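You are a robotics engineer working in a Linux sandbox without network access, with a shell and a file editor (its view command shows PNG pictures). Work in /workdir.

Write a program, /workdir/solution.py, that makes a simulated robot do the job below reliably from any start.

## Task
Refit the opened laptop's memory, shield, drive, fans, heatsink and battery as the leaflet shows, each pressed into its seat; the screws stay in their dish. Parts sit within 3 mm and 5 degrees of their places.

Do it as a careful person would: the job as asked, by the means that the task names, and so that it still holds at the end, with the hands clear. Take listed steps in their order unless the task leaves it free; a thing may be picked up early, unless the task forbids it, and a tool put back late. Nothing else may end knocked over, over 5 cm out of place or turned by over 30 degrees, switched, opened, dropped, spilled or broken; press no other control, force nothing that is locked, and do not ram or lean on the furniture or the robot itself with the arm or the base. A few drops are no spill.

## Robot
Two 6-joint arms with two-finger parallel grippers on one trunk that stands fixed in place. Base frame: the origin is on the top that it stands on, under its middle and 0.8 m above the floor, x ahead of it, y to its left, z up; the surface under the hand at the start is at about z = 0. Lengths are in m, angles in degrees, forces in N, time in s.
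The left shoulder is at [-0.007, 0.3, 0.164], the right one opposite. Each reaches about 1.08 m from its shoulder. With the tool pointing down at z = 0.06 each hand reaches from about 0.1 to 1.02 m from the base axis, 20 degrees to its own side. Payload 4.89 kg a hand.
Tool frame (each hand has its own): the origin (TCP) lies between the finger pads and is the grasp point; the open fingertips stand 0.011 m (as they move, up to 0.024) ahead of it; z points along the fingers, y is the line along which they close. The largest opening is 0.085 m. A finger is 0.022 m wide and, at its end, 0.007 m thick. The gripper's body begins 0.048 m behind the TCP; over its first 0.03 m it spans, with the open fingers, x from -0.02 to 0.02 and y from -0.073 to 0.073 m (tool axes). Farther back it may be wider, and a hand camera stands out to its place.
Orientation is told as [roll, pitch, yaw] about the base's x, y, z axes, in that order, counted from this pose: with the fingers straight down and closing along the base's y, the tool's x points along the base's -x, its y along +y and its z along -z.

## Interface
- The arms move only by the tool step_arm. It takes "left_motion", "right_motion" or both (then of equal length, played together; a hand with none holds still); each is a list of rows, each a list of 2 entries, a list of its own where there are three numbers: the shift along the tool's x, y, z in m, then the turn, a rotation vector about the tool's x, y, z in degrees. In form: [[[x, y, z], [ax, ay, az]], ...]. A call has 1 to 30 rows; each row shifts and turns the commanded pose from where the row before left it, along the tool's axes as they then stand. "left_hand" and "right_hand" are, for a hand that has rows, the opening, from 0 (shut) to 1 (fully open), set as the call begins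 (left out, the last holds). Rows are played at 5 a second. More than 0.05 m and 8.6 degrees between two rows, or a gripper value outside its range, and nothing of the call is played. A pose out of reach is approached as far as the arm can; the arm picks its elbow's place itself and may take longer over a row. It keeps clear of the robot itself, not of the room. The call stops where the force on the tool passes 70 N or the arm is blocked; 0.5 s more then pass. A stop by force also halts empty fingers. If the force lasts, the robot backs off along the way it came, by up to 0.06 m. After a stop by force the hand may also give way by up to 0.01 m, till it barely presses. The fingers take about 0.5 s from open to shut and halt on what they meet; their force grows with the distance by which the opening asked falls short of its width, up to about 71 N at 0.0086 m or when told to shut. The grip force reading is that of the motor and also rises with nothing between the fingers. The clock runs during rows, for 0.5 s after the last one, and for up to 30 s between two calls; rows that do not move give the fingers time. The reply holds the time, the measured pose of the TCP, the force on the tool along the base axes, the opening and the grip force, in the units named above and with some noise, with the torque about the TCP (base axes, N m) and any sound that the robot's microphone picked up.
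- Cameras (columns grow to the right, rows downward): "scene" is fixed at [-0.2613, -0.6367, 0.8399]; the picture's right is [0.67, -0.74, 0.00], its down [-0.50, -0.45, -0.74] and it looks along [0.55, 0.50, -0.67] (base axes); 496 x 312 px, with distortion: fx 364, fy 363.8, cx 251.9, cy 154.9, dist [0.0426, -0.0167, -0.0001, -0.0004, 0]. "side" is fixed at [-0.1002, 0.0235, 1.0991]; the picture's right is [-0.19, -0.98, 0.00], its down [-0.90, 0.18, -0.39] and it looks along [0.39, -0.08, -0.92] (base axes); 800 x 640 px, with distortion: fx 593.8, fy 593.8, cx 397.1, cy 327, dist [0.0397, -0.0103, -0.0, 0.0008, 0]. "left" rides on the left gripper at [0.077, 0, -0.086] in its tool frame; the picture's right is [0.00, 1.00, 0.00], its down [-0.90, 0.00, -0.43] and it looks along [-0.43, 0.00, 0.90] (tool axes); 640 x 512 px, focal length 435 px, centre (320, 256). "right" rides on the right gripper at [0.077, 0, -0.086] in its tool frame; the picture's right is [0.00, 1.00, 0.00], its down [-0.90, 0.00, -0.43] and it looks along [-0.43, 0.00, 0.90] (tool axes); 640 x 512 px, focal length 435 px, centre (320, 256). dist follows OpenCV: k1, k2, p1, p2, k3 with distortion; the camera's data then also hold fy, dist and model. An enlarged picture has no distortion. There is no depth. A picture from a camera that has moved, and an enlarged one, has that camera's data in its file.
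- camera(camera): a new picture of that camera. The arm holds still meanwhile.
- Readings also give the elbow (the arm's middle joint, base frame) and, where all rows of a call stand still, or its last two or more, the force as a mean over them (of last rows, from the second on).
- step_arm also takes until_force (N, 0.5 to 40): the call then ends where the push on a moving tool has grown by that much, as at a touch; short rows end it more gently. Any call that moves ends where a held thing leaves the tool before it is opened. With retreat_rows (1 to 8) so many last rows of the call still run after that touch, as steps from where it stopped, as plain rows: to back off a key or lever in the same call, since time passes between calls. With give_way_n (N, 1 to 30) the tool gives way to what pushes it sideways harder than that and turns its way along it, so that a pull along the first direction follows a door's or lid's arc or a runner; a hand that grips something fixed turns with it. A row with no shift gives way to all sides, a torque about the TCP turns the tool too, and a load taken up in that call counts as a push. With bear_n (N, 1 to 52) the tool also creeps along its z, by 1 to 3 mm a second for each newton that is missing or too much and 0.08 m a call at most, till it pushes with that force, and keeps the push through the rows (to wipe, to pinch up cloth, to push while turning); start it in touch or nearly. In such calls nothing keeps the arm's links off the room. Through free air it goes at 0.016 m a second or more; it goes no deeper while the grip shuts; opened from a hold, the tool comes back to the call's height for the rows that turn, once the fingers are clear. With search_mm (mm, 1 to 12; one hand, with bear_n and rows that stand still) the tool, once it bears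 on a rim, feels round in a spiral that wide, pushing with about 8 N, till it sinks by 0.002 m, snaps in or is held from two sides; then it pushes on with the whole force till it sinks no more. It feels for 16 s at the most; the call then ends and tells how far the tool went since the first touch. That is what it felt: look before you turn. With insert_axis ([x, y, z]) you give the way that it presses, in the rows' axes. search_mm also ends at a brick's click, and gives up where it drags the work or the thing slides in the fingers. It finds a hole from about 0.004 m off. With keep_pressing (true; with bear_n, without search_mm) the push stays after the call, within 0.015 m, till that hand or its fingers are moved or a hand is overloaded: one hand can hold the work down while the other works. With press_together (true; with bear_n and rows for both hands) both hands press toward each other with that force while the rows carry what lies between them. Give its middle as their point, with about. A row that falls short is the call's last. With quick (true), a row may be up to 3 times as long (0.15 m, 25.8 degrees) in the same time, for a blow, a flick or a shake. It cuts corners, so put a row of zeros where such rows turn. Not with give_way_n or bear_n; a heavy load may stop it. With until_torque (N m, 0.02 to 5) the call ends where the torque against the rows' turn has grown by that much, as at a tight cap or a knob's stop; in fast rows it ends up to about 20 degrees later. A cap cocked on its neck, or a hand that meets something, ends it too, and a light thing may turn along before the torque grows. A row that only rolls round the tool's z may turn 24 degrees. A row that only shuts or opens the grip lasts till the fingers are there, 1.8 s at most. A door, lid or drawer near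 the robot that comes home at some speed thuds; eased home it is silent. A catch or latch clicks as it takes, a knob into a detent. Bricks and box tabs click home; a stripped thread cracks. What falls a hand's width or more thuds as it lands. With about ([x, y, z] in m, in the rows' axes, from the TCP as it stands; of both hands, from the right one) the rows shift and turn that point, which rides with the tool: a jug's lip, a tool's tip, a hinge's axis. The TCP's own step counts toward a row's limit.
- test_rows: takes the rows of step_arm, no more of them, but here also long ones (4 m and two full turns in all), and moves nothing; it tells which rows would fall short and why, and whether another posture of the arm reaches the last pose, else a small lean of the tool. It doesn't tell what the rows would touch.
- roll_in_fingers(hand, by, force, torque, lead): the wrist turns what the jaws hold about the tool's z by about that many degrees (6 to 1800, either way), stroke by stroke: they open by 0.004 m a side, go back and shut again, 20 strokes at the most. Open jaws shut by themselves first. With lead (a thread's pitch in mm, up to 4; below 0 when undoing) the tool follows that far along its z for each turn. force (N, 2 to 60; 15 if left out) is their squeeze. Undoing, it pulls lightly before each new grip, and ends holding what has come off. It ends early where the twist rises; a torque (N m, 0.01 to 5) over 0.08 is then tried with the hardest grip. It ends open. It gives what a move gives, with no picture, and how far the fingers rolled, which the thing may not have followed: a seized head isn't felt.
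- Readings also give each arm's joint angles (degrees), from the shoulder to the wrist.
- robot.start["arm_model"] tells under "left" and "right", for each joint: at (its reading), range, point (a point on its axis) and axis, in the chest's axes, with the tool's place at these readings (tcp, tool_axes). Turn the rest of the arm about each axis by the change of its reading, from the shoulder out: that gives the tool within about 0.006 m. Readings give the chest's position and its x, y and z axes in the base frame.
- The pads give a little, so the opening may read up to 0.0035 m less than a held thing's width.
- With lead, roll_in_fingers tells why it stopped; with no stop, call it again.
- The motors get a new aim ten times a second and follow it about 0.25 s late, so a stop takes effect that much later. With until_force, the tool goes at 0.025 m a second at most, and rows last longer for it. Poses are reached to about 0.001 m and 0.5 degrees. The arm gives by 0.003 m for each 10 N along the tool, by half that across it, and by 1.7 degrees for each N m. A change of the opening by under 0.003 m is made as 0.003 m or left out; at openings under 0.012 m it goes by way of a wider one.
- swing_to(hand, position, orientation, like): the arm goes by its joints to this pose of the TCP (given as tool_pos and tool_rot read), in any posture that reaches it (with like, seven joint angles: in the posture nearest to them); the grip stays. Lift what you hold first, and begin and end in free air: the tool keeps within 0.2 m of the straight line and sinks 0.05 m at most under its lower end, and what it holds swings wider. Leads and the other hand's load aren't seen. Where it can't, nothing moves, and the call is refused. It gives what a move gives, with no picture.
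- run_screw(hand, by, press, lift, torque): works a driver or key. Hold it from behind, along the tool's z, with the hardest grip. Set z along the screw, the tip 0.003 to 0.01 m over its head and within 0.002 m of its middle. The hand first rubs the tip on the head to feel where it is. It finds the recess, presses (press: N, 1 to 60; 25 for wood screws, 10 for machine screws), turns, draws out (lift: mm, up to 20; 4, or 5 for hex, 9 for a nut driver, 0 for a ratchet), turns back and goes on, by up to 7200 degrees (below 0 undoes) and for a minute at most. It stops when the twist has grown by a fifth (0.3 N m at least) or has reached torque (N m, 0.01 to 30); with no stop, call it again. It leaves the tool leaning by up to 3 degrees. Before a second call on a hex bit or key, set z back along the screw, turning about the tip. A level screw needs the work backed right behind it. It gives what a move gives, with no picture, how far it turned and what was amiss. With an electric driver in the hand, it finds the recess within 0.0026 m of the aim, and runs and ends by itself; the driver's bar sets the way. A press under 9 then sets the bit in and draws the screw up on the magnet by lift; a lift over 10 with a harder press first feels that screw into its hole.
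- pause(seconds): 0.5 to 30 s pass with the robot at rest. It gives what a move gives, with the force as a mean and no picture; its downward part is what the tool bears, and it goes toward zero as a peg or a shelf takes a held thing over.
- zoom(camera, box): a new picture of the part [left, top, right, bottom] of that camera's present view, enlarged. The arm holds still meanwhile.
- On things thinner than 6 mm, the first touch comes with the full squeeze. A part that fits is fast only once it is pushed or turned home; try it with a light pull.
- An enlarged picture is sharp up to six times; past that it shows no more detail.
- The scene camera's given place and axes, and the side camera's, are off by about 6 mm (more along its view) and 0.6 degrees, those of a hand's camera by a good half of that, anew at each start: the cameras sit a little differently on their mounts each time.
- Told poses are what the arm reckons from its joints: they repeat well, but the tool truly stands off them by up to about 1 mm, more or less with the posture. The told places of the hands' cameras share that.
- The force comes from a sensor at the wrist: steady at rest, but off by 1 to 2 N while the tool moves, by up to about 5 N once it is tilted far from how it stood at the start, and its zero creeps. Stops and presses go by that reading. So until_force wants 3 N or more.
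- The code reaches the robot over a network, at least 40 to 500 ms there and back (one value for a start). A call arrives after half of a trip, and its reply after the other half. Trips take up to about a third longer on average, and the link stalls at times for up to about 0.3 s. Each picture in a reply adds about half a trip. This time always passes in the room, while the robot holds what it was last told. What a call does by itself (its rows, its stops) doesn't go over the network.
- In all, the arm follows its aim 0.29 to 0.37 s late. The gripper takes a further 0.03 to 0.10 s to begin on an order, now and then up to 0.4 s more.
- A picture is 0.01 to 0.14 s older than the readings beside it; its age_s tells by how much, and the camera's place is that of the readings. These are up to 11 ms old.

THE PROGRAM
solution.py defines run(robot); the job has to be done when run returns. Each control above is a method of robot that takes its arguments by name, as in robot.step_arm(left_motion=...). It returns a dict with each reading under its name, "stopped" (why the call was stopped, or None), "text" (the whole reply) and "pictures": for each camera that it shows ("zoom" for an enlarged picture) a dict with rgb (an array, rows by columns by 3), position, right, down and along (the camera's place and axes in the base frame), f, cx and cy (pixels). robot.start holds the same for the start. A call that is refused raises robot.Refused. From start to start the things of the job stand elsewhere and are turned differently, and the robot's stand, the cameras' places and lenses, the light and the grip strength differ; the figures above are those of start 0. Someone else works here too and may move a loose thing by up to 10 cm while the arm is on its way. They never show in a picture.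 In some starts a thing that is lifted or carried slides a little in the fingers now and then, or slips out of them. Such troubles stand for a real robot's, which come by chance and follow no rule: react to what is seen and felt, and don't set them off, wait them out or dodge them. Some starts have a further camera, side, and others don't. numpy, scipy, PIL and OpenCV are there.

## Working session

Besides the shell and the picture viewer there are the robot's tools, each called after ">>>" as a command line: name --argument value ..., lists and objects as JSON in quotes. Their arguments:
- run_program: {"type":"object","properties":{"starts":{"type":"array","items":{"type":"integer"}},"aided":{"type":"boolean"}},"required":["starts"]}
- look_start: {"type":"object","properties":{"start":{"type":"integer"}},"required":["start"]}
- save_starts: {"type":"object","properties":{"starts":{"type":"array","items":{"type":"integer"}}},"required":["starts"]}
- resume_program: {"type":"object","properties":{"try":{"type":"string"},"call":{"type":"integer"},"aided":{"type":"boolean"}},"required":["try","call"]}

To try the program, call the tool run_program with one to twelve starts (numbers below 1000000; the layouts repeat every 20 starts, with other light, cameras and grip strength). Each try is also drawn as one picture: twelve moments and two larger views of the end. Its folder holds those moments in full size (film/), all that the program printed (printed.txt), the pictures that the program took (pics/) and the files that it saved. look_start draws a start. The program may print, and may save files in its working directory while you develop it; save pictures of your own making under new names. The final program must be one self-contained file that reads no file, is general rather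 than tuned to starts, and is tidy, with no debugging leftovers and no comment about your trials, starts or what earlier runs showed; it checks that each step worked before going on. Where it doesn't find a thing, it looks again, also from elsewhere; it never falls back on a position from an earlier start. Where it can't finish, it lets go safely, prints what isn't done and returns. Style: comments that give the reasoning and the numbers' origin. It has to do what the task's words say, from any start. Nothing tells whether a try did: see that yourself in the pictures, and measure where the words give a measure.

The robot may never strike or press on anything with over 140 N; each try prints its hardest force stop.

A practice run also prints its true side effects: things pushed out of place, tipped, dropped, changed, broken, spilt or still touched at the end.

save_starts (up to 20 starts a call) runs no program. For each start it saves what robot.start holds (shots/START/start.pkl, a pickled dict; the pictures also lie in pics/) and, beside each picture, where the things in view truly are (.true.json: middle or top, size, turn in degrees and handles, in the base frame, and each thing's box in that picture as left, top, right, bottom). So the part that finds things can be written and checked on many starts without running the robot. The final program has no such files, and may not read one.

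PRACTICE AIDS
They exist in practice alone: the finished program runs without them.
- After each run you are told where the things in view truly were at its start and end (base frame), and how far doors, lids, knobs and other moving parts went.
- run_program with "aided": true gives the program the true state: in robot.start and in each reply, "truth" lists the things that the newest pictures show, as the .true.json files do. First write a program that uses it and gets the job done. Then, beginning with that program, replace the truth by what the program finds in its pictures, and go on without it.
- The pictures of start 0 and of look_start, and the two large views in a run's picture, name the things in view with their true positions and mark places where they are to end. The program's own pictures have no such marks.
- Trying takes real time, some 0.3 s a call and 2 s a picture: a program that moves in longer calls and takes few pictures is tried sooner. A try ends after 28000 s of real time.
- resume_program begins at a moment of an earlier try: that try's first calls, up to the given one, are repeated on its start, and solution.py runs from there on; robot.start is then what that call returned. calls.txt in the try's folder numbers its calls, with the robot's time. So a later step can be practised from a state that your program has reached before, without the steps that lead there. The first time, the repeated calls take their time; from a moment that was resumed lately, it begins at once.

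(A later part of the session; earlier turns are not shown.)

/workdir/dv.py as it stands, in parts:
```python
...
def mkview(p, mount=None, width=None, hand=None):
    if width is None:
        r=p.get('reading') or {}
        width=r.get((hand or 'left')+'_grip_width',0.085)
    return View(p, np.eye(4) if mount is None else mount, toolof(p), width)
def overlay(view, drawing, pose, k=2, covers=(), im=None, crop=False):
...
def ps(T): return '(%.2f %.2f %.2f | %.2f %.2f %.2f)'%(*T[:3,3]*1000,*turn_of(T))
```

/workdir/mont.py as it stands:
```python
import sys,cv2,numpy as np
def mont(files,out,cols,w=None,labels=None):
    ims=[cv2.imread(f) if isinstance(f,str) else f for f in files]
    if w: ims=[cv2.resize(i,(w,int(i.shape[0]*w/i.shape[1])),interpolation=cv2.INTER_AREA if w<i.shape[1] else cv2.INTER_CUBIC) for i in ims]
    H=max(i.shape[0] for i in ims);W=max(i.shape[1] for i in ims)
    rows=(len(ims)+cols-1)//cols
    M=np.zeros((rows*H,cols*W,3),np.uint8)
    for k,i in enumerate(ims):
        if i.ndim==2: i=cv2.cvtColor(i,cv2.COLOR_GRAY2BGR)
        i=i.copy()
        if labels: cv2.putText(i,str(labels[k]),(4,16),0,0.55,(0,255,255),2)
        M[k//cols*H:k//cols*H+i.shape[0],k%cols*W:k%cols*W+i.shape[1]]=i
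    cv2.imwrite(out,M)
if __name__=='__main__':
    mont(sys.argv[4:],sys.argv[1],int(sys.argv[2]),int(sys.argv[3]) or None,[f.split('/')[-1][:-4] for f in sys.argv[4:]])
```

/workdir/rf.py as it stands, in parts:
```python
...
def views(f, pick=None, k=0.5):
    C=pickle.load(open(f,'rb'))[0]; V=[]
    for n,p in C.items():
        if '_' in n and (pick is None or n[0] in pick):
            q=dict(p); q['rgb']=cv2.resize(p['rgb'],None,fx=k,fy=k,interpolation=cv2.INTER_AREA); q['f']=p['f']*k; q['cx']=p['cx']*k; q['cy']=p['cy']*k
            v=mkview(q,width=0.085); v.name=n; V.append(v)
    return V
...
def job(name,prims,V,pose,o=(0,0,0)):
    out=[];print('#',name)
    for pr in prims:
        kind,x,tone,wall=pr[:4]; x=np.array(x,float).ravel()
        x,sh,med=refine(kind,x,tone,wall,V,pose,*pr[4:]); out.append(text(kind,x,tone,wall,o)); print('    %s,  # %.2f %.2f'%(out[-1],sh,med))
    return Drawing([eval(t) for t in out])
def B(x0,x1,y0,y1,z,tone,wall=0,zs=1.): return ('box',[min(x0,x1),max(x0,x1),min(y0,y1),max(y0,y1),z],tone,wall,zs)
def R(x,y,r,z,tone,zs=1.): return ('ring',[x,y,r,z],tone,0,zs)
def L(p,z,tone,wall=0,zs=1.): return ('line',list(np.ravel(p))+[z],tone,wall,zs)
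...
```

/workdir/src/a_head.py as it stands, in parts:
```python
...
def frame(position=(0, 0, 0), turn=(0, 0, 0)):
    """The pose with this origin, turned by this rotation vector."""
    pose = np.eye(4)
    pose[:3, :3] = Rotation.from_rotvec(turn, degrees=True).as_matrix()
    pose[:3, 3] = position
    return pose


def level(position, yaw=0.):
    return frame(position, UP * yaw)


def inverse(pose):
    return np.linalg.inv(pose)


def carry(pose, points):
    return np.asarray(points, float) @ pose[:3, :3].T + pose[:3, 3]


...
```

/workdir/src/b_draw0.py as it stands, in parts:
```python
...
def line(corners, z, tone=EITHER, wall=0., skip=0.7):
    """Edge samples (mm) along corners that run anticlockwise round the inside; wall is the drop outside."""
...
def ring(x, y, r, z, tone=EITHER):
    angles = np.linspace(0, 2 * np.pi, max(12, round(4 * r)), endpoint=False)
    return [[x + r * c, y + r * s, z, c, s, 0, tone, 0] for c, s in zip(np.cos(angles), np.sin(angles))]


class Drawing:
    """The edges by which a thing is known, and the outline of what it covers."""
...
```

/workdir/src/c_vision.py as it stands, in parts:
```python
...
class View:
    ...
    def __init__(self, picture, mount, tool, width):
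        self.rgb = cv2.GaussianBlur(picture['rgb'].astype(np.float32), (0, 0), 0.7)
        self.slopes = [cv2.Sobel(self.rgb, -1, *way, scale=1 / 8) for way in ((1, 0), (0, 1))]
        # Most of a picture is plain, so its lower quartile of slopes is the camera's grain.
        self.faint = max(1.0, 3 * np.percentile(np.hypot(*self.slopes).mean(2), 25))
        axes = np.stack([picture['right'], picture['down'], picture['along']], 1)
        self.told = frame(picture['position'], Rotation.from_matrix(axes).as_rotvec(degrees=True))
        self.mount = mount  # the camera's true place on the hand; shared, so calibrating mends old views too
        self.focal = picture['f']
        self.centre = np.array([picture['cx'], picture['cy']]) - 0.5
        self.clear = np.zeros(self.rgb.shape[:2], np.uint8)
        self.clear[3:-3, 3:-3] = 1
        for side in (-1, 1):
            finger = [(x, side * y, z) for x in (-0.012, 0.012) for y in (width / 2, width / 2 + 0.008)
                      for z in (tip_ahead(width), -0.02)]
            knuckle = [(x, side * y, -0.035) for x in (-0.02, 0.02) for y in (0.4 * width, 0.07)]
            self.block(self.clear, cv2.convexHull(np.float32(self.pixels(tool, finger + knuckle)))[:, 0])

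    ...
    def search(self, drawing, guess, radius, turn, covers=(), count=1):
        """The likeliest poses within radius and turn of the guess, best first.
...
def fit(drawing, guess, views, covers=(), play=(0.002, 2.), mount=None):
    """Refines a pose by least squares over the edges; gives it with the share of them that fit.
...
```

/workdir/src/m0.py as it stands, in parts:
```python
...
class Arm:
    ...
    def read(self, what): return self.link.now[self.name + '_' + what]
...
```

View /workdir/v/a.png

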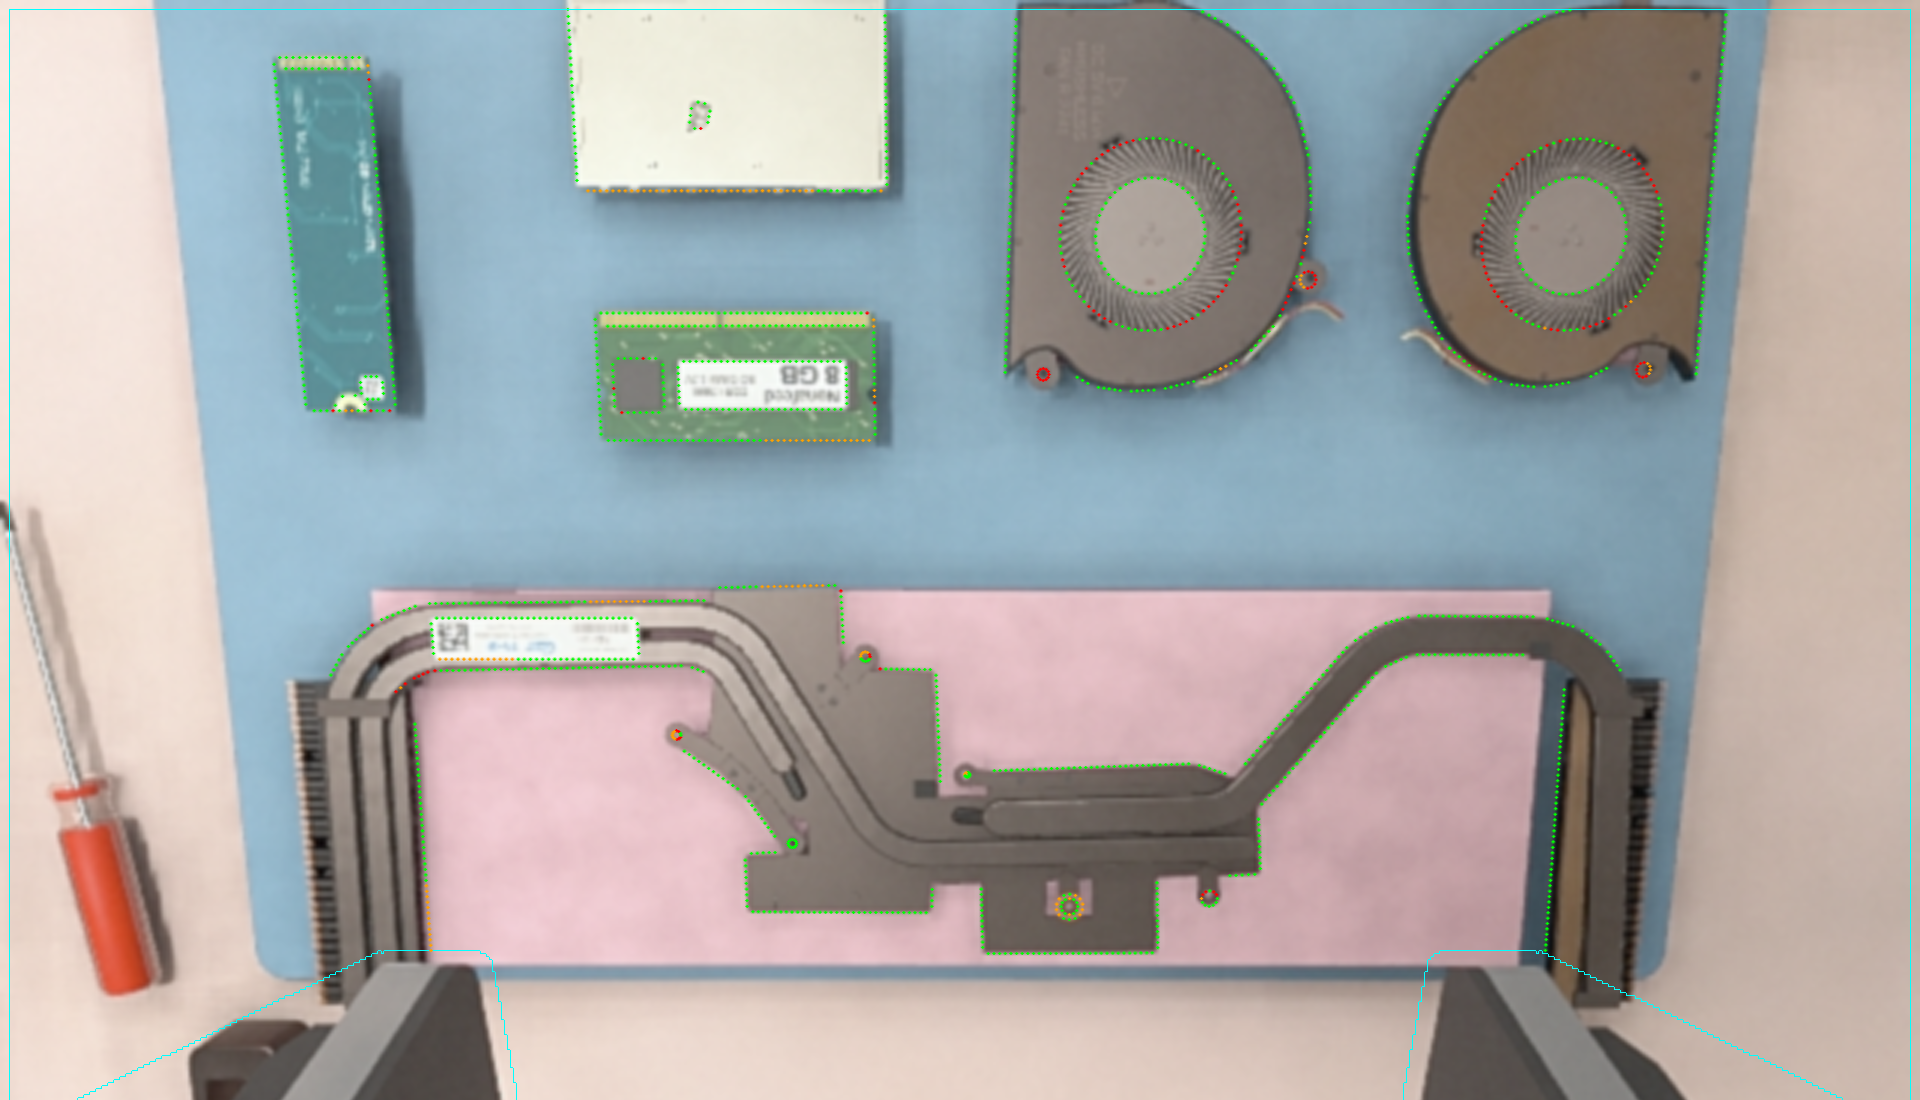

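```bash
cd /workdir && cat > rf3.py <<'E'
from rf import *
V=views('ba_parts.pkl')
C=pickle.load(open('ba_parts.pkl','rb'))[0]
D={};PO={}
def go(n,pose,prims,V=V):
    PO[n]=pose; D[n]=job(n,prims,V,pose)
go('memory',level((.23515,.12095,.0176)),[B(-15,15,-33.8,33.8,0,0,1,.01),B(-3.6,7.6,-14,26.9,.9,1),B(-4,8.2,-29.8,-18.2,.8,-1,0.,.01),L([(-12.1,-32),(-12.1,32)],0,1,0,.01)])
go('ssd',level((.203,.0256,.0176),90),[B(-11,11,-40,40,0,0,0.8,.01),B(3.2,8.6,-37.2,-31.9,0,1,0,.01),L([(-9.5,37.6),(10,37.6)],0,1,0,.01)[:1]+(np.r_[10,37.6,-9.5,37.6,0][[2,3,0,1,4]],1,0,.01),R(0,-40,4.2,0,1,.01)])
go('shield',level((.1701,.12085,.016)),[B(-20.9,20.9,-37,37,0,0,4,.01)])
def M(p,o): return [(x-o[0],y-o[1]) for x,y in p]
br=[(236.1, 353.4), (153.8, 351.6), (153.1, 323.1), (154.9, 311.2), (159.5, 301.6), (166, 293.7), (175.2, 287.5), (185.1, 284.2), (196.1, 283), (207.5, 284.2), (218.1, 288.2), (227, 294.3), (233, 301.8), (236.4, 310), (237.3, 318.3), (235.9, 326.8), (232.7, 332.8)]
bk=[(234.1, 203.1), (237, 208.3), (238.2, 216.4), (237.8, 224.8), (235.5, 234.5), (230.2, 244.7), (222.6, 251.7), (210.9, 256.4), (198.7, 258.6), (186.6, 257.6), (175.1, 254.1), (165.3, 247.5), (157.9, 238.5), (153.2, 228.5), (152.2, 219.4), (152.9, 209.8), (152.6, 188.7), (235.1, 186.6)]
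o=(203.2,320.5)
def arc(x,y,r,a0,a1): return [(x+r*np.cos(a),y+r*np.sin(a)) for a in np.radians(np.linspace(a0,a1,7))]
go('brown',level((.2032,.3205,.0215)),[L(M(br,o),0,-1,6,.01),R(0,0,13.1,-.5,1),L(arc(30.4,23,3.9,-90,90),-3,-1,0,2),L(arc(-55,11.7,3.9,90,270),-3,-1,0,2)])
o=(203.1,220.7)
go('black',level((.2031,.2207,.0215)),[L(M(bk,o),0,-1,6,.01),R(0,0,13.1,-.5,1),L(arc(31.6,-25.8,3.9,-90,90),-3,-1,0,2),L(arc(9.3,38.7,3.9,0,180),-3,-1,0,2)])
T=frame((.342,.181,.0198),(-0.72,0,0)); Ti=inverse(T)
def H3(p,z): return carry(Ti,np.c_[p,np.broadcast_to(z,len(p))]/1000)*1000
def HL(p,z,wall,zs=1): q=H3(p,z); return L(q[:,:2],q[:,2].mean(),-1,wall,zs)
q=H3([(293.4,43.2),(303.7,94.8)],21.8)
go('hs',T,[HL([(308.2, 345.3), (301.3, 339.9), (296.2, 332.3), (293.6, 322.9), (293.3, 290.8), (295.5, 282.5), (300.3, 275.2), (332.7, 248.7)],17.8,1.5),
HL([(334.6, 245.7), (331.5, 236.3), (333.4, 183)], 17.1,0.5),HL([(337.8, 170.4), (307.1, 169.3), (306.9, 155.6)],17.5,0.5),HL([(299.4, 145.9), (285.5, 145.4), (286.1, 113.5)], 18.3,.5),
HL([(290.8, 111), (290.8, 40.5), (294.3, 29.4), (301.5, 20.4), (309.1, 15.4)],20.7,1.5),
HL([(309.4, 35.4), (306.7, 41.6), (305.5, 106.5), (307.5, 111)],20.7,1.5),HL([(326.9, 104.4), (338.6, 119.1), (350, 127.5)], 19, 0.5),
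HL([(355.3, 127), (355.5, 119.2), (371.1, 119.3), (371.4, 168), (363.8, 168.2)], 17.9,.5),HL([(363.9, 181.1), (382.9, 181.6), (382.7, 228.2), (361.9, 227.4)], 17.4,.5),
HL([(361.7, 245.2), (361.1, 254.8), (344.8, 253.5)], 16.7, .5),HL([(343, 253), (306.6, 282.7), (303, 290.3), (303.1, 320.2)],18,1.5),
HL([(311.2, 332.3), (391, 333.7)], 18,5),HL([(398.3, 333.6), (398.5, 351.6)], 17.9,0),HL([(398.3, 13), (398.5, 26)], 21.9,0),HL([(388.2, 34.2), (319.6, 34.9)], 21.6,5),
B(q[0,0],q[1,0],q[0,1],q[1,1],q[:,2].mean(),1),
B(*H3([(335.8,163.6),(340.6,169.4)],18).T[:2].ravel(),-2,-1),B(*H3([(299.5,320.5),(304.5,326)],18).T[:2].ravel(),0,-1),
])
Vb=views('ba_bat.pkl')
go('bat',frame((.4877,-.429,.008),(0,2.05,0)),[B(-30.3,30.3,-142,142,0,-1,6,.01),B(-15,15,-130.5,-93.5,0,1,0,.01),B(-57.2,-52.7,54.5,71,-3,1,0,3)],Vb)
v=mkview(C['b']); im=None
for k,d in D.items():
    if k!='bat': im=overlay(v,d,PO[k],3,im=im)
cv2.imwrite('v/a.png',im[:1100])
pickle.dump(PO,open('po.pkl','wb'))
E
python3 rf3.py
```

```text
# memory
    box(-15.1, 14.8, -33.9, 33.6, 0, EITHER, 1),  # 0.93 0.05
    box(-3.7, 7.5, -14.1, 26.9, 0.9, BRIGHT),  # 1.00 0.02
    box(-4.5, 8.4, -30, -17.8, 0.8, DARK),  # 0.72 0.10
    line([(-12.1, -32), (-12.1, 32)], 0, BRIGHT),  # 1.00 0.02
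# ssd
    box(-10.7, 10.9, -40, 40, 0, EITHER, 0.8),  # 0.92 0.04
    box(3.2, 8.6, -37.2, -31.9, 0, BRIGHT),  # 1.00 0.03
    line([(-9.5, 37.6), (10, 37.6)], 0, BRIGHT),  # 1.00 0.03
    ring(0.2, -40, 3.9, 0, BRIGHT),  # 0.55 0.04
# shield
    box(-20.9, 20.9, -37, 37, 0, EITHER, 4),  # 0.92 0.04
# brown
    line([(32.9, 32.9), (-49.5, 31.2), (-50.2, 2.6), (-48.4, -9.2), (-43.7, -18.9), (-37.3, -26.7), (-28, -33), (-18.2, -36.2), (-7, -37.4), (4.3, -36.2), (14.8, -32.3), (23.7, -26.2), (29.7, -18.7), (33.2, -10.3), (34.1, -2.3), (32.7, 6.3), (29.6, 12.4)], 0, DARK, 6),  # 0.96 0.06
    ring(0, 0.1, 13.1, -0.5, BRIGHT),  # 1.00 0.04
    line([(30.4, 19), (32.5, 19.4), (33.9, 20.9), (34.3, 23), (33.8, 24.9), (32.3, 26.4), (30.4, 26.9)], -2.8, DARK),  # 0.72 0.09
    line([(-55, 15.6), (-57, 15.1), (-58.4, 13.7), (-59, 11.7), (-58.5, 9.7), (-57, 8.1), (-55.1, 7.6)], -3, DARK),  # 1.00 0.01
# black
    line([(31, -17.6), (33.9, -12.4), (35.1, -4.4), (34.7, 4.2), (32.5, 13.5), (26.8, 24.4), (19.8, 30.8), (7.7, 35.6), (-4.5, 37.8), (-16.5, 36.8), (-28, 33.3), (-37.7, 26.7), (-45.1, 17.8), (-49.8, 7.8), (-51.4, -1.2), (-50.1, -10.9), (-50.4, -32), (32, -34.1)], 0, DARK, 6),  # 0.88 0.04
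    ring(0, 0, 13, -0.7, BRIGHT),  # 1.00 0.04
    line([(31.6, -29.7), (33.3, -28.9), (34.5, -27.4), (35.6, -25.6), (35.4, -23.7), (33.7, -22.2), (31.6, -21.8)], -2.2, DARK),  # 0.40 0.08
    line([(13.2, 38.7), (12.6, 40.6), (11.3, 42.2), (9.3, 42.9), (7.2, 42.4), (5.5, 40.9), (5.1, 38.7)], -1.4, DARK),  # 0.58 0.04
# hs
    line([(-33.7, 164.1), (-40.6, 158.8), (-45.8, 151.4), (-48.5, 142), (-48.8, 109.8), (-46.4, 101.5), (-41.7, 94.1), (-9.4, 67.6)], -0.6, DARK, 1.5),  # 0.98 0.07
    line([(-7.3, 64.7), (-10.4, 55.5), (-8.7, 2)], -2.3, DARK, 0.5),  # 0.99 0.04
    line([(-4.2, -10.5), (-35, -11.7), (-35.2, -25.4)], -2.9, DARK, 0.5),  # 0.91 0.10
    line([(-42.6, -35.2), (-56.6, -35.5), (-55.9, -67.5)], -2, DARK, 0.5),  # 0.81 0.08
    line([(-52.7, -70), (-52, -140.2), (-47.7, -151.8), (-40.6, -160.3), (-32.6, -165.2)], -0.7, DARK, 1.5),  # 0.85 0.08
    line([(-32.7, -145.6), (-35.3, -139.3), (-36.4, -74.4), (-34.8, -69.9)], -0.3, DARK, 1.5),  # 0.89 0.09
    line([(-14.9, -76.8), (-3.6, -61.9), (8.2, -53.8)], -1.6, DARK, 0.5),  # 0.73 0.13
    line([(12.9, -54), (13.3, -61.7), (29, -61.6), (29.6, -12.9), (21.8, -12.8)], -2.3, DARK, 0.5),  # 0.93 0.06
    line([(21.9, 0), (40.8, 0.6), (40.8, 47.4), (19.9, 46.5)], -2.3, DARK, 0.5),  # 1.00 0.06
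    line([(19.7, 64.2), (19.2, 73.9), (2.8, 72.5)], -2.3, DARK, 0.5),  # 0.93 0.06
    line([(1, 72), (-35.1, 101.4), (-39, 109.7), (-38.8, 139.2)], -0.6, DARK, 1.5),  # 0.99 0.04
    line([(-30.8, 151.6), (49, 153)], -0.3, DARK, 5),  # 0.92 0.07
    line([(56.3, 152.6), (56.5, 170.6)], 0.2, DARK),  # 0.86 0.03
    line([(55.2, -168), (55.2, -155)], 0.3, DARK),  # 1.00 0.06
    line([(46.2, -146.9), (-22.4, -146.1)], -0.3, DARK, 5),  # 0.55 0.27
    box(-48.6, -38.3, -137.6, -86.3, 0.7, BRIGHT),  # 0.94 0.03
    box(-6.5, -1.5, -17.5, -10.7, -1.9, DARK),  # 0.84 0.05
    box(-42.8, -37.5, 139.1, 145, 0, DARK),  # 0.72 0.05
# bat
    box(-31, 30.9, -141.7, 142.2, 0, DARK, 6),  # 0.90 0.10
    box(-15.4, 15.1, -130.1, -93.3, 0, BRIGHT),  # 1.00 0.06
    box(-57.3, -52.9, 55, 71, -2.7, BRIGHT),  # 1.00 0.02
```

```bash
cd /workdir && cat > src/b_draw1.py <<'E'
# All in mm, measured from pictures of the things themselves. The laptop's origin is on the bench under its
# middle, x from the hinges to the battery bay, y to the left. A part's origin is on its top face, and its axes
# are the laptop's once it is seated.
LAPTOP = Drawing([
    # memory bed and its pad, processors, a strip between them, the drive's socket
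    box(-96.3, -53.3, -7.8, 67.5, 9.9, BRIGHT), box(-76.8, -60.9, -0.1, 59.8, 10, DARK),
    box(-41.9, -17.7, 14.1, 51.2, 9.7), box(-69.4, -42.2, -59.8, -32.7, 9.6),
    box(-72.1, -39.7, -12.8, -11.5, 10.6, BRIGHT), box(-123, -99.8, 35.7, 40.6, 13.7, DARK, 4),
    # screw bosses and screws
    *(ring(x, y, 2.3, 12, BRIGHT) for x, y in (
        (-13.2, 58.7), (-10.2, 21.8), (-45.6, -5.5), (-27.7, -50.7), (-56.5, -79.4), (-76.4, -31),
        (-70.4, 130), (13.7, -140.6), (-8.4, -76.9), (-110.9, -44.4))),
    ring(13.8, 11.8, 4.3, 10.5, BRIGHT), ring(13.4, -63.9, 4.1, 10.6, BRIGHT), ring(-70.6, 109.5, 3.6, 10.4, BRIGHT),
    # chips and plugs
    box(-5.1, 2.4, 70.7, 78, 10.2, DARK), box(-3.4, 3.7, -34.4, -27.2, 10.2, DARK),
    box(-5.7, 0.7, -12.4, -6.5, 10.3, DARK), box(-19.7, -13.8, -70.7, -65.5, 10.2, DARK),
    box(-114.3, -107.1, 54.7, 62.1, 10.2, DARK), box(8.8, 15.1, 50.5, 68.5, 11.8, DARK, 2),
    box(1.1, 6.6, -71.8, -64.4, 11.7, DARK, 2),
    # ribbon cables
    line([(21, 17.1), (58, 16.5)], 8.8, BRIGHT), line([(58, 27.6), (21, 27.8)], 8.9, BRIGHT),
    line([(40.5, 88), (40.7, 155)], 8.3, BRIGHT), line([(34.4, 155), (34.1, 88)], 8.3, BRIGHT),
    line([(54.9, -159.5), (55, -87.4), (41, -88)], 8.7, BRIGHT), line([(30, -20.6), (61, -20.6)], 8.7, BRIGHT),
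    # labels and brackets
    box(46.5, 58.6, -13.3, -1, 8.8, BRIGHT), box(82.4, 93.7, -162, -151.8, 8.5, BRIGHT),
    box(77.7, 87.5, 11.3, 21.6, 8.7, BRIGHT), box(51.2, 61.4, -85.6, -64.7, 8, BRIGHT),
    box(-120.4, -108.6, -81.9, -65.5, 11.3, BRIGHT), box(-101.6, -98.3, 71.7, 97, 11.7, BRIGHT),
    box(16.5, 29.1, -163.8, -137.3, 9.6, BRIGHT), line([(32.6, 132), (32.1, 159.7), (19.6, 159.5)], 9.1, BRIGHT),
    box(63.3, 84.9, 160.6, 165.6, 11.4, BRIGHT), box(-111.7, -103.2, -100.2, -91.3, 12.5, BRIGHT),
    # where the green board meets the dark film and the fan bays
    line([(14.2, 98.6), (6.6, 91.3), (-0.5, 86.3), (-8.8, 82.9), (-5.6, 62.7), (3.2, 46), (4.1, -1), (-13.7, -1.8),
          (-14, -12.1), (-21, -11.3), (-26.1, -50.1), (-25.3, -77.4), (-13.4, -78.4), (-3.2, -81.4), (5, -86.6),
          (11.4, -93.7)], 9.9, BRIGHT),
    line([(-90.2, -155.8), (-91.6, -115.2), (-93.7, -38.1), (-98.1, -37.1), (-97.8, 33.2)], 9.9, BRIGHT),
], outline=[(-127, -181), (127, -181), (127, 181), (-127, 181)])

MEMORY = Drawing([  # board, label, chip, contacts
    box(-15, 15, -33.8, 33.8, 0, EITHER, 1), box(-3.6, 7.6, -14, 27, 0.9, BRIGHT),
    box(-3.9, 8.2, -29.7, -18, 0.8, DARK), line([(-12, -32), (-12, 32)], 0, BRIGHT)])

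DRIVE = Drawing([  # board, sticker, contacts, gilt notch
    box(-10.9, 10.9, -40, 40, 0, EITHER, 0.8), box(3.1, 8.5, -37.2, -31.9, 0, BRIGHT),
    line([(-9.5, 37.6), (10, 37.6)], 0, BRIGHT), line([(4, -40), (2.9, -37), (0, -35.8), (-2.9, -37), (-4, -40)], 0, BRIGHT)])

SHIELD = Drawing([  # can, printed mark
    box(-20.9, 20.9, -37, 37, 0, EITHER, 4),
    line([(2, -8.7), (8, -9.7), (7.9, -5.4), (2.8, -4.2), (2, -8.7)], 0, DARK, skip=0.2)])

BROWN_FAN = Drawing([  # housing, hub
    line([(32.9, 32.9), (-49.5, 31.2), (-50.2, 2.6), (-48.4, -9.2), (-43.7, -18.9), (-37.3, -26.7), (-28, -33),
          (-18.2, -36.2), (-7, -37.4), (4.3, -36.2), (14.8, -32.3), (23.7, -26.2), (29.7, -18.7), (33.2, -10.3),
          (34.1, -2.3), (32.7, 6.3), (29.6, 12.4)], 0, DARK, 6),
    ring(0, 0, 13.1, -0.5, BRIGHT)])

BLACK_FAN = Drawing([
    line([(31, -17.6), (33.9, -12.4), (35.1, -4.4), (34.7, 4.2), (32.5, 13.5), (26.8, 24.4), (19.8, 30.8), (7.7, 35.6),
          (-4.5, 37.8), (-16.5, 36.8), (-28, 33.3), (-37.7, 26.7), (-45.1, 17.8), (-49.8, 7.8), (-51.2, -1.2),
          (-50.1, -10.9), (-50.4, -32), (32, -34.1)], 0, DARK, 6),
    ring(0, 0, 13.1, -0.5, BRIGHT)])

HEATSINK = Drawing([
    # pipes and fins
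    line([(-33.7, 164.1), (-40.6, 158.8), (-45.8, 151.4), (-48.5, 142), (-48.8, 109.8), (-46.4, 101.5), (-41.7, 94.1),
          (-9.4, 67.6)], -0.6, DARK, 1.5),
    line([(1, 72), (-35.1, 101.4), (-39, 109.7), (-38.8, 139.2)], -0.6, DARK, 1.5),
    line([(-52.7, -70), (-52, -140.2), (-47.7, -151.8), (-40.6, -160.3), (-32.6, -165.2)], -0.7, DARK, 1.5),
    line([(-32.7, -145.6), (-35.3, -139.3), (-36.4, -74.4), (-34.8, -69.9)], -0.4, DARK, 1.5),
    line([(-30.8, 151.6), (49, 153)], -0.3, DARK, 5), line([(56.3, 152.6), (56.5, 170.6)], 0.2, DARK),
    line([(55.2, -168), (55.2, -155)], 0.3, DARK),
    # plates and spring arms
    line([(-7.3, 64.7), (-10.4, 55.5), (-8.7, 2)], -2.3, DARK, 0.5),
    line([(-4.2, -10.5), (-35, -11.7), (-35.2, -25.4)], -2.6, DARK, 0.5),
    line([(-42.6, -35.2), (-56.6, -35.5), (-55.9, -67.5)], -2.2, DARK, 0.5),
    line([(-14.9, -76.8), (-3.6, -61.9), (8.2, -53.8)], -1.6, DARK, 0.5),
    line([(12.9, -54), (13.3, -61.7), (29, -61.6), (29.6, -12.9), (21.8, -12.8)], -2.3, DARK, 0.5),
    line([(21.9, 0), (40.8, 0.6), (40.8, 47.4), (19.9, 46.5)], -2.3, DARK, 0.5),
    line([(19.7, 64.2), (19.2, 73.9), (2.8, 72.5)], -2.3, DARK, 0.5),
    # label, black pads
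    box(-48.6, -38.3, -137.6, -86.3, 0.7, BRIGHT), box(-6.5, -1.5, -17.5, -10.7, -1.9, DARK),
    box(-42.8, -37.5, 139.1, 145, 0, DARK),
], outline=[(57, 176), (-34, 176), (-49, 145), (-49, 103), (-10, 66), (-11, -10), (-35, -11), (-57, -35), (-53, -145),
            (-33, -178), (57, -178), (57, -146), (-35, -143), (-35, -72), (-19, -82), (12, -58), (30, -62), (30, 0),
            (41, 0), (41, 47), (20, 74), (1, 73), (-38, 106), (-38, 148), (57, 151)])

BATTERY = Drawing([  # body, label, plug
    box(-31, 31, -142, 142, 0, DARK, 6), box(-15.3, 15.1, -130.3, -93.5, 0, BRIGHT),
    box(-57.3, -52.9, 54.8, 70.8, -2.7, BRIGHT),
], outline=[(31, 142), (-31, 142), (-31, 71), (-58, 71), (-58, 53), (-31, 53), (-31, -142), (31, -142)])


E
python3 - <<'E'
import pickle
for r in ('016','019','022','023'):
    S=pickle.load(open(f'/workdir/runs/{r}_start4/shots.pkl','rb')); print(r,[k for k in S if not k[-1].isdigit()])
E
cat e14.py; tail -32 runs/023_start4/printed.txt | cut -c1-200
```

```text
016 ['memory module_held', 'memory module_hover', 'memory module_touch', 'memory module_free', 'memory module_pressed', 'teal ssd_held', 'teal ssd_hover', 'teal ssd_touch', 'teal ssd_free', 'teal ssd_pressed', 'memory shield_held', 'memory shield_hover', 'memory shield_touch', 'memory shield_free', 'memory shield_pressed', 'end']
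019 ['brown cooling fan_above', 'brown cooling fan_held', 'brown cooling fan_hover', 'brown cooling fan_touch', 'brown cooling fan_free', 'brown cooling fan_pressed', 'black cooling fan_above', 'black cooling fan_held', 'black cooling fan_hover', 'black cooling fan_touch', 'black cooling fan_free', 'black cooling fan_pressed']
022 []
023 ['a', 'b', 'c', 'd', 'e', 'f', 'laptop battery_above', 'laptop battery_held', 'laptop battery_hover', 'laptop battery_touch', 'laptop battery_free', 'laptop battery_pressed', 'heatsink_above', 'heatsink_held', 'heatsink_hover', 'heatsink_touch', 'heatsink_free', 'heatsink_pressed']
def run(robot):
    k, a = resumed(robot, 'right')
    try:
        B = np.array([0.48,-0.43,0.005])
        for n, yaw, lean, P, d in (('a',0,0,B,0.26), ('b',35,5,B+[0,0.05,0],0.22), ('c',-35,5,B-[0,0.05,0],0.22), ('d',0,-8,B,0.26), ('e',80,8,B+[0,0.06,0],0.2), ('f',-80,8,B-[0,0.06,0],0.2)):
            p = aim(P, attitude(yaw,lean), d); a.move(p, yaw, lean, 0.085); a.show(n); tiles(a, n)
        n = 'laptop battery'; print('==', n)
        pick(a, [0.487,-0.43,0.0015], 0, 0, 0.062, 0.08, n)
        a.shift(UP*0.03); a.shift(np.array([-0.11,0,0]))
        place(a, LA(74.5,-3), 0, 0, 0.062, n, z=0.026)
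        for y in (-3, 100, -106): press(a, LA(74.5,y), 0, 0, n, forces=(50,))
        a.move([0.33,-0.35,0.1], 0); a.park(); a.show('parked')
        b = Arm.__new__(Arm); b.link, b.name, b.side, b.base = k, 'left', 1, np.array([0.06,0.42,0.164])
        a = b; a.unpark(); a.move([0.3,0.1,0.1], 90); a.show('unparked'); print(a.read('joint angles'))
        n = 'heatsink'; print('==', n)
        pick(a, PA(298.3,92,15.5), 90.7, 1, 0.016, 0.028, n, squeeze=0.016)
        a.shift(UP*0.015)
        place(a, LA(-81.6,-90.5), 90.7, 0, 0.016, n, z=0.026)
        for q in ((-30,25), (-50,-40), (-25,160), (-25,-162)): press(a, LA(*q), 90, 0, n, forces=(50,))
    except Exception as e: print('ERR', repr(e))
    save(k)
down t 292.6 tip [298.9  90.5  16.5] [0.1, 1.0, 90.3] F [-0.2, -0.1, -0.2] T [0.01, -0.04, 0.01] w 0.0283 0.0 []
close t 294.2 tip [299.   90.6  15.8] [0.1, 1.0, 90.3] F [0.0, 0.2, -0.7] T [-0.03, -0.02, 0.04] w 0.016 1.7 []
grip t 295.8 tip [298.9  90.5  15.6] [0.1, 1.1, 90.4] F [0.1, -0.2, -0.7] T [-0.08, 0.05, 0.0] w 0.016 48.7 []
lifted t 300.0 tip [299.4  90.6  50.5] [0.2, 1.2, 90.4] F [0.1, -0.1, -1.3] T [-0.07, 0.07, -0.02] w 0.016 48.3 []
   truth heatsink [0.344, 0.181, 0.051] -90.0 1 [0.044, 0.057]
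exact 3
hover t 312.4 tip [ 218.1 -388.9   26.3] [0.1, -0.2, 90.6] F [0.2, -0.2, -0.7] T [-0.07, 0.08, -0.01] w 0.0155 48.8 []
   truth heatsink [0.263, -0.299, 0.029] -90.0 0 [0.024, 0.033]
   truth opened laptop [0.298, -0.3, 0.012] -90.0 0 [0.007, 0.016]
touch t 316.7 tip [ 218.4 -388.9   15.5] [0.1, -0.1, 90.6] F [0.0, 0.3, 0.9] T [-0.15, 0.03, 0.01] w 0.0155 49.1 ['stopped in row 17 (left hand): the force on the to']
   truth heatsink [0.263, -0.299, 0.018] -90.0 0 [0.014, 0.022]
open t 318.5 tip [ 218.3 -389.    15.7] [0.1, -0.1, 90.6] F [-0.3, -0.3, 0.4] T [0.04, -0.04, -0.01] w 0.0208 0.0 []
   truth heatsink [0.263, -0.299, 0.017] -90.0 5 [0.006, 0.029]
ptouch t 327.0 tip [ 269.1 -274.7   20.9] [0.2, 0.2, 90.1] F [-0.3, -0.3, 0.8] T [0.0, -0.06, -0.01] w 0.0 41.3 ['stopped in row 6 (left hand): the force on the too']
bear 50 t 329.3 tip [ 269.7 -275.5   15.5] [0.1, 0.0, 90.1] F [-7.4, 11.8, 51.5] T [0.55, 0.13, 0.01] w 0.0 40.7 ['heard: pop']
after t 332.3 tip [ 269.4 -275.4   16.4] [0.2, 0.1, 90.1] F [-0.1, -0.6, 1.8] T [0.05, 0.01, -0.01] w 0.0 41.0 ['stopped in row 4 (left hand): the force on the too']
   truth heatsink [0.262, -0.301, 0.013] -90.0 0 [0.009, 0.017]
   truth opened laptop [0.298, -0.3, 0.012] -90.0 0 [0.007, 0.016]
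ptouch t 342.1 tip [ 250.1 -339.1   16.2] [0.2, 0.0, 90.1] F [-0.1, -0.7, 0.2] T [0.08, -0.02, 0.01] w 0.0 40.3 ['stopped in row 11 (left hand): the force on the to']
bear 50 t 344.5 tip [ 250.2 -339.2   14.9] [0.1, 0.4, 90.1] F [-6.0, 16.1, 48.6] T [0.26, 0.14, 0.03] w 0.0 41.6 ['heard: pop']
after t 347.5 tip [ 249.9 -338.9   16.2] [0.6, -0.1, 90.1] F [-0.3, 0.2, 2.4] T [0.07, 0.03, 0.0] w 0.0 40.7 ['stopped in row 4 (left hand): the force on the too']
   truth heatsink [0.262, -0.301, 0.013] -90.0 0 [0.009, 0.017]
   truth opened laptop [0.298, -0.3, 0.012] -90.0 0 [0.007, 0.016]
ptouch t 358.2 tip [ 274.8 -138.3   17. ] [0.2, -0.1, 89.9] F [-0.3, -0.8, 0.7] T [0.09, -0.08, 0.0] w 0.0 40.5 ['stopped in row 10 (left hand): the force on the to']
bear 50 t 360.5 tip [ 275.  -138.    15.1] [0.1, 0.0, 89.9] F [-8.6, 13.1, 49.0] T [0.31, 0.07, 0.0] w 0.0 40.9 ['heard: snap']
after t 363.4 tip [ 274.9 -138.9   16.3] [0.2, -0.1, 89.9] F [-0.7, -0.6, 1.0] T [0.06, -0.09, 0.0] w 0.0 40.9 ['stopped in row 3 (left hand): the force on the too']
   truth heatsink [0.262, -0.301, 0.015] -91.0 1 [0.009, 0.021]
   truth opened laptop [0.298, -0.3, 0.012] -90.0 0 [0.007, 0.016]
ptouch t 375.6 tip [ 275.5 -461.2   20.2] [0.2, 0.0, 89.9] F [0.5, 0.4, 2.6] T [-0.01, -0.07, 0.0] w 0.0 41.0 ['stopped in row 9 (left hand): the force on the too']
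bear 50 t 377.9 tip [ 275.7 -461.8   18.5] [-0.1, 0.4, 89.9] F [-4.5, 12.3, 50.2] T [0.4, -0.02, -0.02] w 0.0 41.1 []
after t 380.2 tip [ 275.4 -461.3   19.5] [-0.1, 0.3, 89.9] F [0.6, -0.4, 3.1] T [0.09, -0.02, -0.02] w 0.0 40.7 ['stopped in row 1 (left hand): the force on the too']
   truth heatsink [0.262, -0.301, 0.014] -90.0 0 [0.009, 0.018]
```

```bash
cd /workdir && python3 - <<'E'
import re
s=open('src/c_vision.py').read()
s=s.replace("for y in (0.4 * width, 0.07)]","for y in (0.4 * width, width / 2 + 0.045)]").replace("(x, side * y, -0.035) for x in (-0.02, 0.02)","(x, side * y, -0.025) for x in (-0.015, 0.015)")
open('src/c_vision.py','w').write(s)
E
cat > t1.py <<'E'
from dv import *
def mnt(f): x=pickle.load(open(f,'rb'))[2]; return frame(x[:3],np.degrees(x[3:6]))
M={'left':mnt('ba_parts.pkl'),'right':mnt('ba_bat.pkl')}
DR={'memory module':(MEMORY,(0,0),.0176-.016,0),'teal ssd':(DRIVE,(0,0),.001,90),'memory shield':(SHIELD,(0,0),.002,0),'brown cooling fan':(BROWN_FAN,(.012,.003),.003,0),'black cooling fan':(BLACK_FAN,(.008,-.007),.003,0),'heatsink':(HEATSINK,(0,0),.003,0)}
ims=[];lab=[]
for r,hand in (('016','left'),('019','right'),('023','left')):
    S=pickle.load(open(f'runs/{r}_start4/shots.pkl','rb'))
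    for k,p in S.items():
        n=k.split('_')[0]
        if n not in DR: continue
        d,o,dz,_=DR[n]; t=[t for t in p['truth'] if t['name']==n]
        if not t: print(k,'no truth'); continue
        t=t[0]; v=mkview(p,M[hand],hand=hand); t0=time.time()
        g=level(np.array(t['centre'])+[*o,dz],t['yaw']+90)
        g=v.search(d,g,0.006,5)[0]; t1=time.time()
        T,s=fit(d,g,[v],play=(0.003,3)); im=overlay(v,d,T,1); out='%-26s %s %.2f (%.1fs)'%(k,ps(T),s,t1-t0)
        if not k.endswith(('held','above')):
            t0=time.time(); g=v.search(LAPTOP,level((.3,-.3,0)),0.006,2,[(d,T)])[0]
            Lp,sl=fit(LAPTOP,g,[v],[(d,T)],play=(0.002,1)); im=overlay(v,LAPTOP,Lp,1,[(d,T)],im)
            out+=' L %s %.2f (%.1fs) rel %s'%(ps(Lp),sl,time.time()-t0,ps(inverse(Lp)@T))
        print(out)
        if k.endswith(('hover','pressed')): ims.append(im);lab.append(k)
mont(ims[:6],'v/a.png',3,None,lab[:6]); mont(ims[6:],'v/b.png',3,None,lab[6:])
E
python3 t1.py
```

```text
memory module_held         (234.40 121.12 62.06 | -0.70 0.14 -0.20) 0.80 (0.0s)
memory module_hover        (226.56 -267.78 25.59 | -0.07 -0.90 0.19) 0.61 (0.0s) L (304.43 -299.11 -2.72 | -0.58 0.73 -0.46) 0.45 (1.0s) rel (-78.47 30.43 27.62 | 0.51 -1.63 0.65)
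memory module_touch        (226.86 -268.02 14.30 | 0.02 -0.73 0.23) 0.61 (0.0s) L (303.70 -298.69 -0.03 | -0.38 0.24 -1.24) 0.22 (0.9s) rel (-77.55 28.91 14.20 | 0.41 -0.97 1.47)
memory module_free         (226.07 -268.22 14.38 | -0.01 -0.01 -0.15) 0.77 (0.0s) L (303.89 -303.85 -2.84 | -0.23 0.65 -0.63) 0.27 (1.0s) rel (-78.39 34.71 16.48 | 0.22 -0.66 0.48)
memory module_pressed      (226.45 -268.47 13.17 | 0.14 -0.16 -0.13) 0.82 (0.0s) L (306.14 -297.23 0.92 | 0.87 -0.51 -1.11) 0.19 (0.7s) rel (-80.12 27.41 12.53 | -0.73 0.35 0.98)
teal ssd_held              (202.42 25.64 63.70 | 0.53 0.49 89.94) 0.76 (0.1s)
teal ssd_hover             (188.82 -303.07 31.42 | 0.69 0.15 -0.03) 0.78 (0.1s) L (292.59 -298.40 0.77 | 0.23 0.31 -0.20) 0.27 (0.6s) rel (-103.91 -4.90 30.10 | 0.46 -0.16 0.17)
teal ssd_touch             (188.89 -302.71 22.59 | 0.88 0.21 -0.12) 0.72 (0.1s) L (293.89 -298.10 0.89 | 0.31 0.24 -0.06) 0.26 (0.9s) rel (-105.09 -4.61 21.29 | 0.57 -0.03 -0.05)
teal ssd_free              (188.43 -302.35 16.74 | 1.45 0.23 0.08) 0.93 (0.0s) L (306.05 -307.53 -0.69 | 0.42 -0.79 -2.59) 0.18 (0.6s) rel (-117.48 0.01 19.03 | 1.03 1.06 2.66)
teal ssd_pressed           (185.58 -302.37 14.19 | 0.58 0.05 0.01) 0.90 (0.0s) L (296.42 -303.02 0.80 | 0.31 -0.11 0.16) 0.48 (0.6s) rel (-110.81 1.04 13.60 | 0.27 0.16 -0.15)
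memory shield_held         (170.36 120.69 59.54 | 0.37 -1.06 0.11) 0.83 (0.1s)
memory shield_hover        (226.32 -268.38 25.19 | 0.59 -0.98 0.26) 0.76 (0.1s) L (300.75 -297.38 -2.20 | 0.29 1.55 0.42) 0.49 (1.1s) rel (-74.93 29.69 25.22 | 0.28 -2.53 -0.15)
memory shield_touch        (225.95 -268.11 16.77 | 0.47 -1.16 0.21) 0.83 (0.1s) L (301.58 -294.73 -2.22 | -0.83 0.77 -0.34) 0.41 (0.8s) rel (-76.04 25.90 18.35 | 1.30 -1.93 0.55)
memory shield_free         (222.95 -267.84 17.46 | -0.34 -1.53 -0.26) 0.77 (0.1s) L (296.08 -298.09 1.30 | 0.05 -0.01 0.05) 0.89 (0.6s) rel (-73.10 30.32 16.14 | -0.40 -1.52 -0.31)
memory shield_pressed      (223.05 -267.79 17.61 | 0.07 -1.97 0.07) 0.83 (0.0s) L (304.21 -297.78 1.83 | 0.45 -0.39 0.07) 0.35 (0.7s) rel (-81.01 30.21 16.09 | -0.38 -1.58 0.01)
brown cooling fan_above    (203.65 320.38 22.54 | -0.50 0.78 -0.15) 0.97 (0.1s)
brown cooling fan_held     (203.95 320.77 55.74 | -0.44 -0.31 0.83) 0.77 (0.1s)
brown cooling fan_hover    (283.54 -177.91 29.13 | -0.61 0.72 1.56) 0.60 (0.1s) L (306.50 -304.71 -0.98 | 0.03 -0.21 -1.55) 0.27 (1.0s) rel (-26.28 126.15 30.13 | -0.65 0.91 3.11)
brown cooling fan_touch    (287.05 -177.98 15.02 | 0.75 0.72 -0.30) 0.37 (0.1s) L (304.98 -305.66 -1.57 | -0.24 0.23 0.05) 0.40 (0.8s) rel (-17.88 127.62 17.06 | 0.99 0.49 -0.34)
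brown cooling fan_free     (282.93 -178.09 17.50 | -0.43 1.28 -0.19) 0.67 (0.1s) L (307.00 -302.88 -0.07 | -0.00 0.35 -1.00) 0.16 (0.6s) rel (-26.35 124.35 17.42 | -0.44 0.93 0.81)
brown cooling fan_pressed  (287.96 -178.39 14.31 | 0.39 -0.99 -0.73) 0.28 (0.1s) L (307.89 -301.04 -0.24 | 0.39 -0.10 -0.15) 0.21 (1.0s) rel (-20.23 122.69 13.76 | -0.00 -0.89 -0.58)
black cooling fan_above    (203.90 220.55 22.51 | -0.01 0.08 -0.03) 0.97 (0.1s)
black cooling fan_held     (204.07 220.19 56.29 | -0.15 0.11 -0.69) 0.96 (0.2s)
black cooling fan_hover    (283.34 -413.67 30.09 | -0.23 -0.17 -2.05) 0.67 (0.1s) L (305.32 -296.75 0.35 | 0.23 -0.24 -1.02) 0.17 (0.8s) rel (-19.76 -117.17 30.30 | -0.47 0.07 -1.03)
black cooling fan_touch    (281.33 -413.99 17.37 | 1.07 -1.06 -0.51) 0.33 (0.1s) L (305.46 -293.99 -0.14 | 0.35 0.25 -0.79) 0.14 (0.9s) rel (-22.56 -120.21 18.15 | 0.72 -1.30 0.29)
black cooling fan_free     (282.80 -413.23 17.52 | -0.66 1.67 -1.16) 0.63 (0.1s) L (308.93 -296.51 0.18 | -0.46 0.08 0.25) 0.22 (0.8s) rel (-26.66 -116.74 16.35 | -0.19 1.60 -1.40)
black cooling fan_pressed  (282.22 -413.48 16.85 | -0.77 2.04 -1.04) 0.75 (0.1s) L (300.49 -297.94 1.82 | 0.02 0.04 -0.03) 0.93 (0.8s) rel (-18.21 -115.54 15.05 | -0.79 2.00 -1.01)
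heatsink_above             (341.97 180.99 19.62 | -0.64 -0.65 -0.06) 0.99 (0.8s)
heatsink_held              (343.64 181.06 53.89 | -1.01 -0.13 -0.09) 0.93 (1.2s)
heatsink_hover             (262.58 -298.92 32.16 | 0.44 0.30 -0.02) 0.60 (1.0s) L (294.38 -296.51 0.19 | -0.14 0.05 -0.88) 0.18 (0.6s) rel (-31.79 -2.98 31.93 | 0.57 0.26 0.86)
heatsink_touch             (262.50 -298.92 20.89 | -0.17 0.08 -0.01) 0.57 (1.0s) L (294.18 -295.88 -0.90 | -0.34 -0.26 -0.54) 0.18 (0.8s) rel (-31.55 -3.47 21.91 | 0.17 0.34 0.52)
heatsink_free              (262.77 -298.96 18.73 | -0.36 -0.31 -0.16) 0.47 (0.7s) L (307.04 -298.30 1.11 | -0.09 0.24 0.31) 0.32 (0.9s) rel (-44.35 -0.45 17.43 | -0.28 -0.55 -0.48)
heatsink_pressed           (260.69 -305.39 17.32 | -1.08 0.72 1.31) 0.37 (0.8s) L (299.25 -298.36 0.85 | -0.09 0.07 0.04) 0.77 (0.6s) rel (-38.57 -7.03 16.41 | -0.99 0.66 1.27)
```

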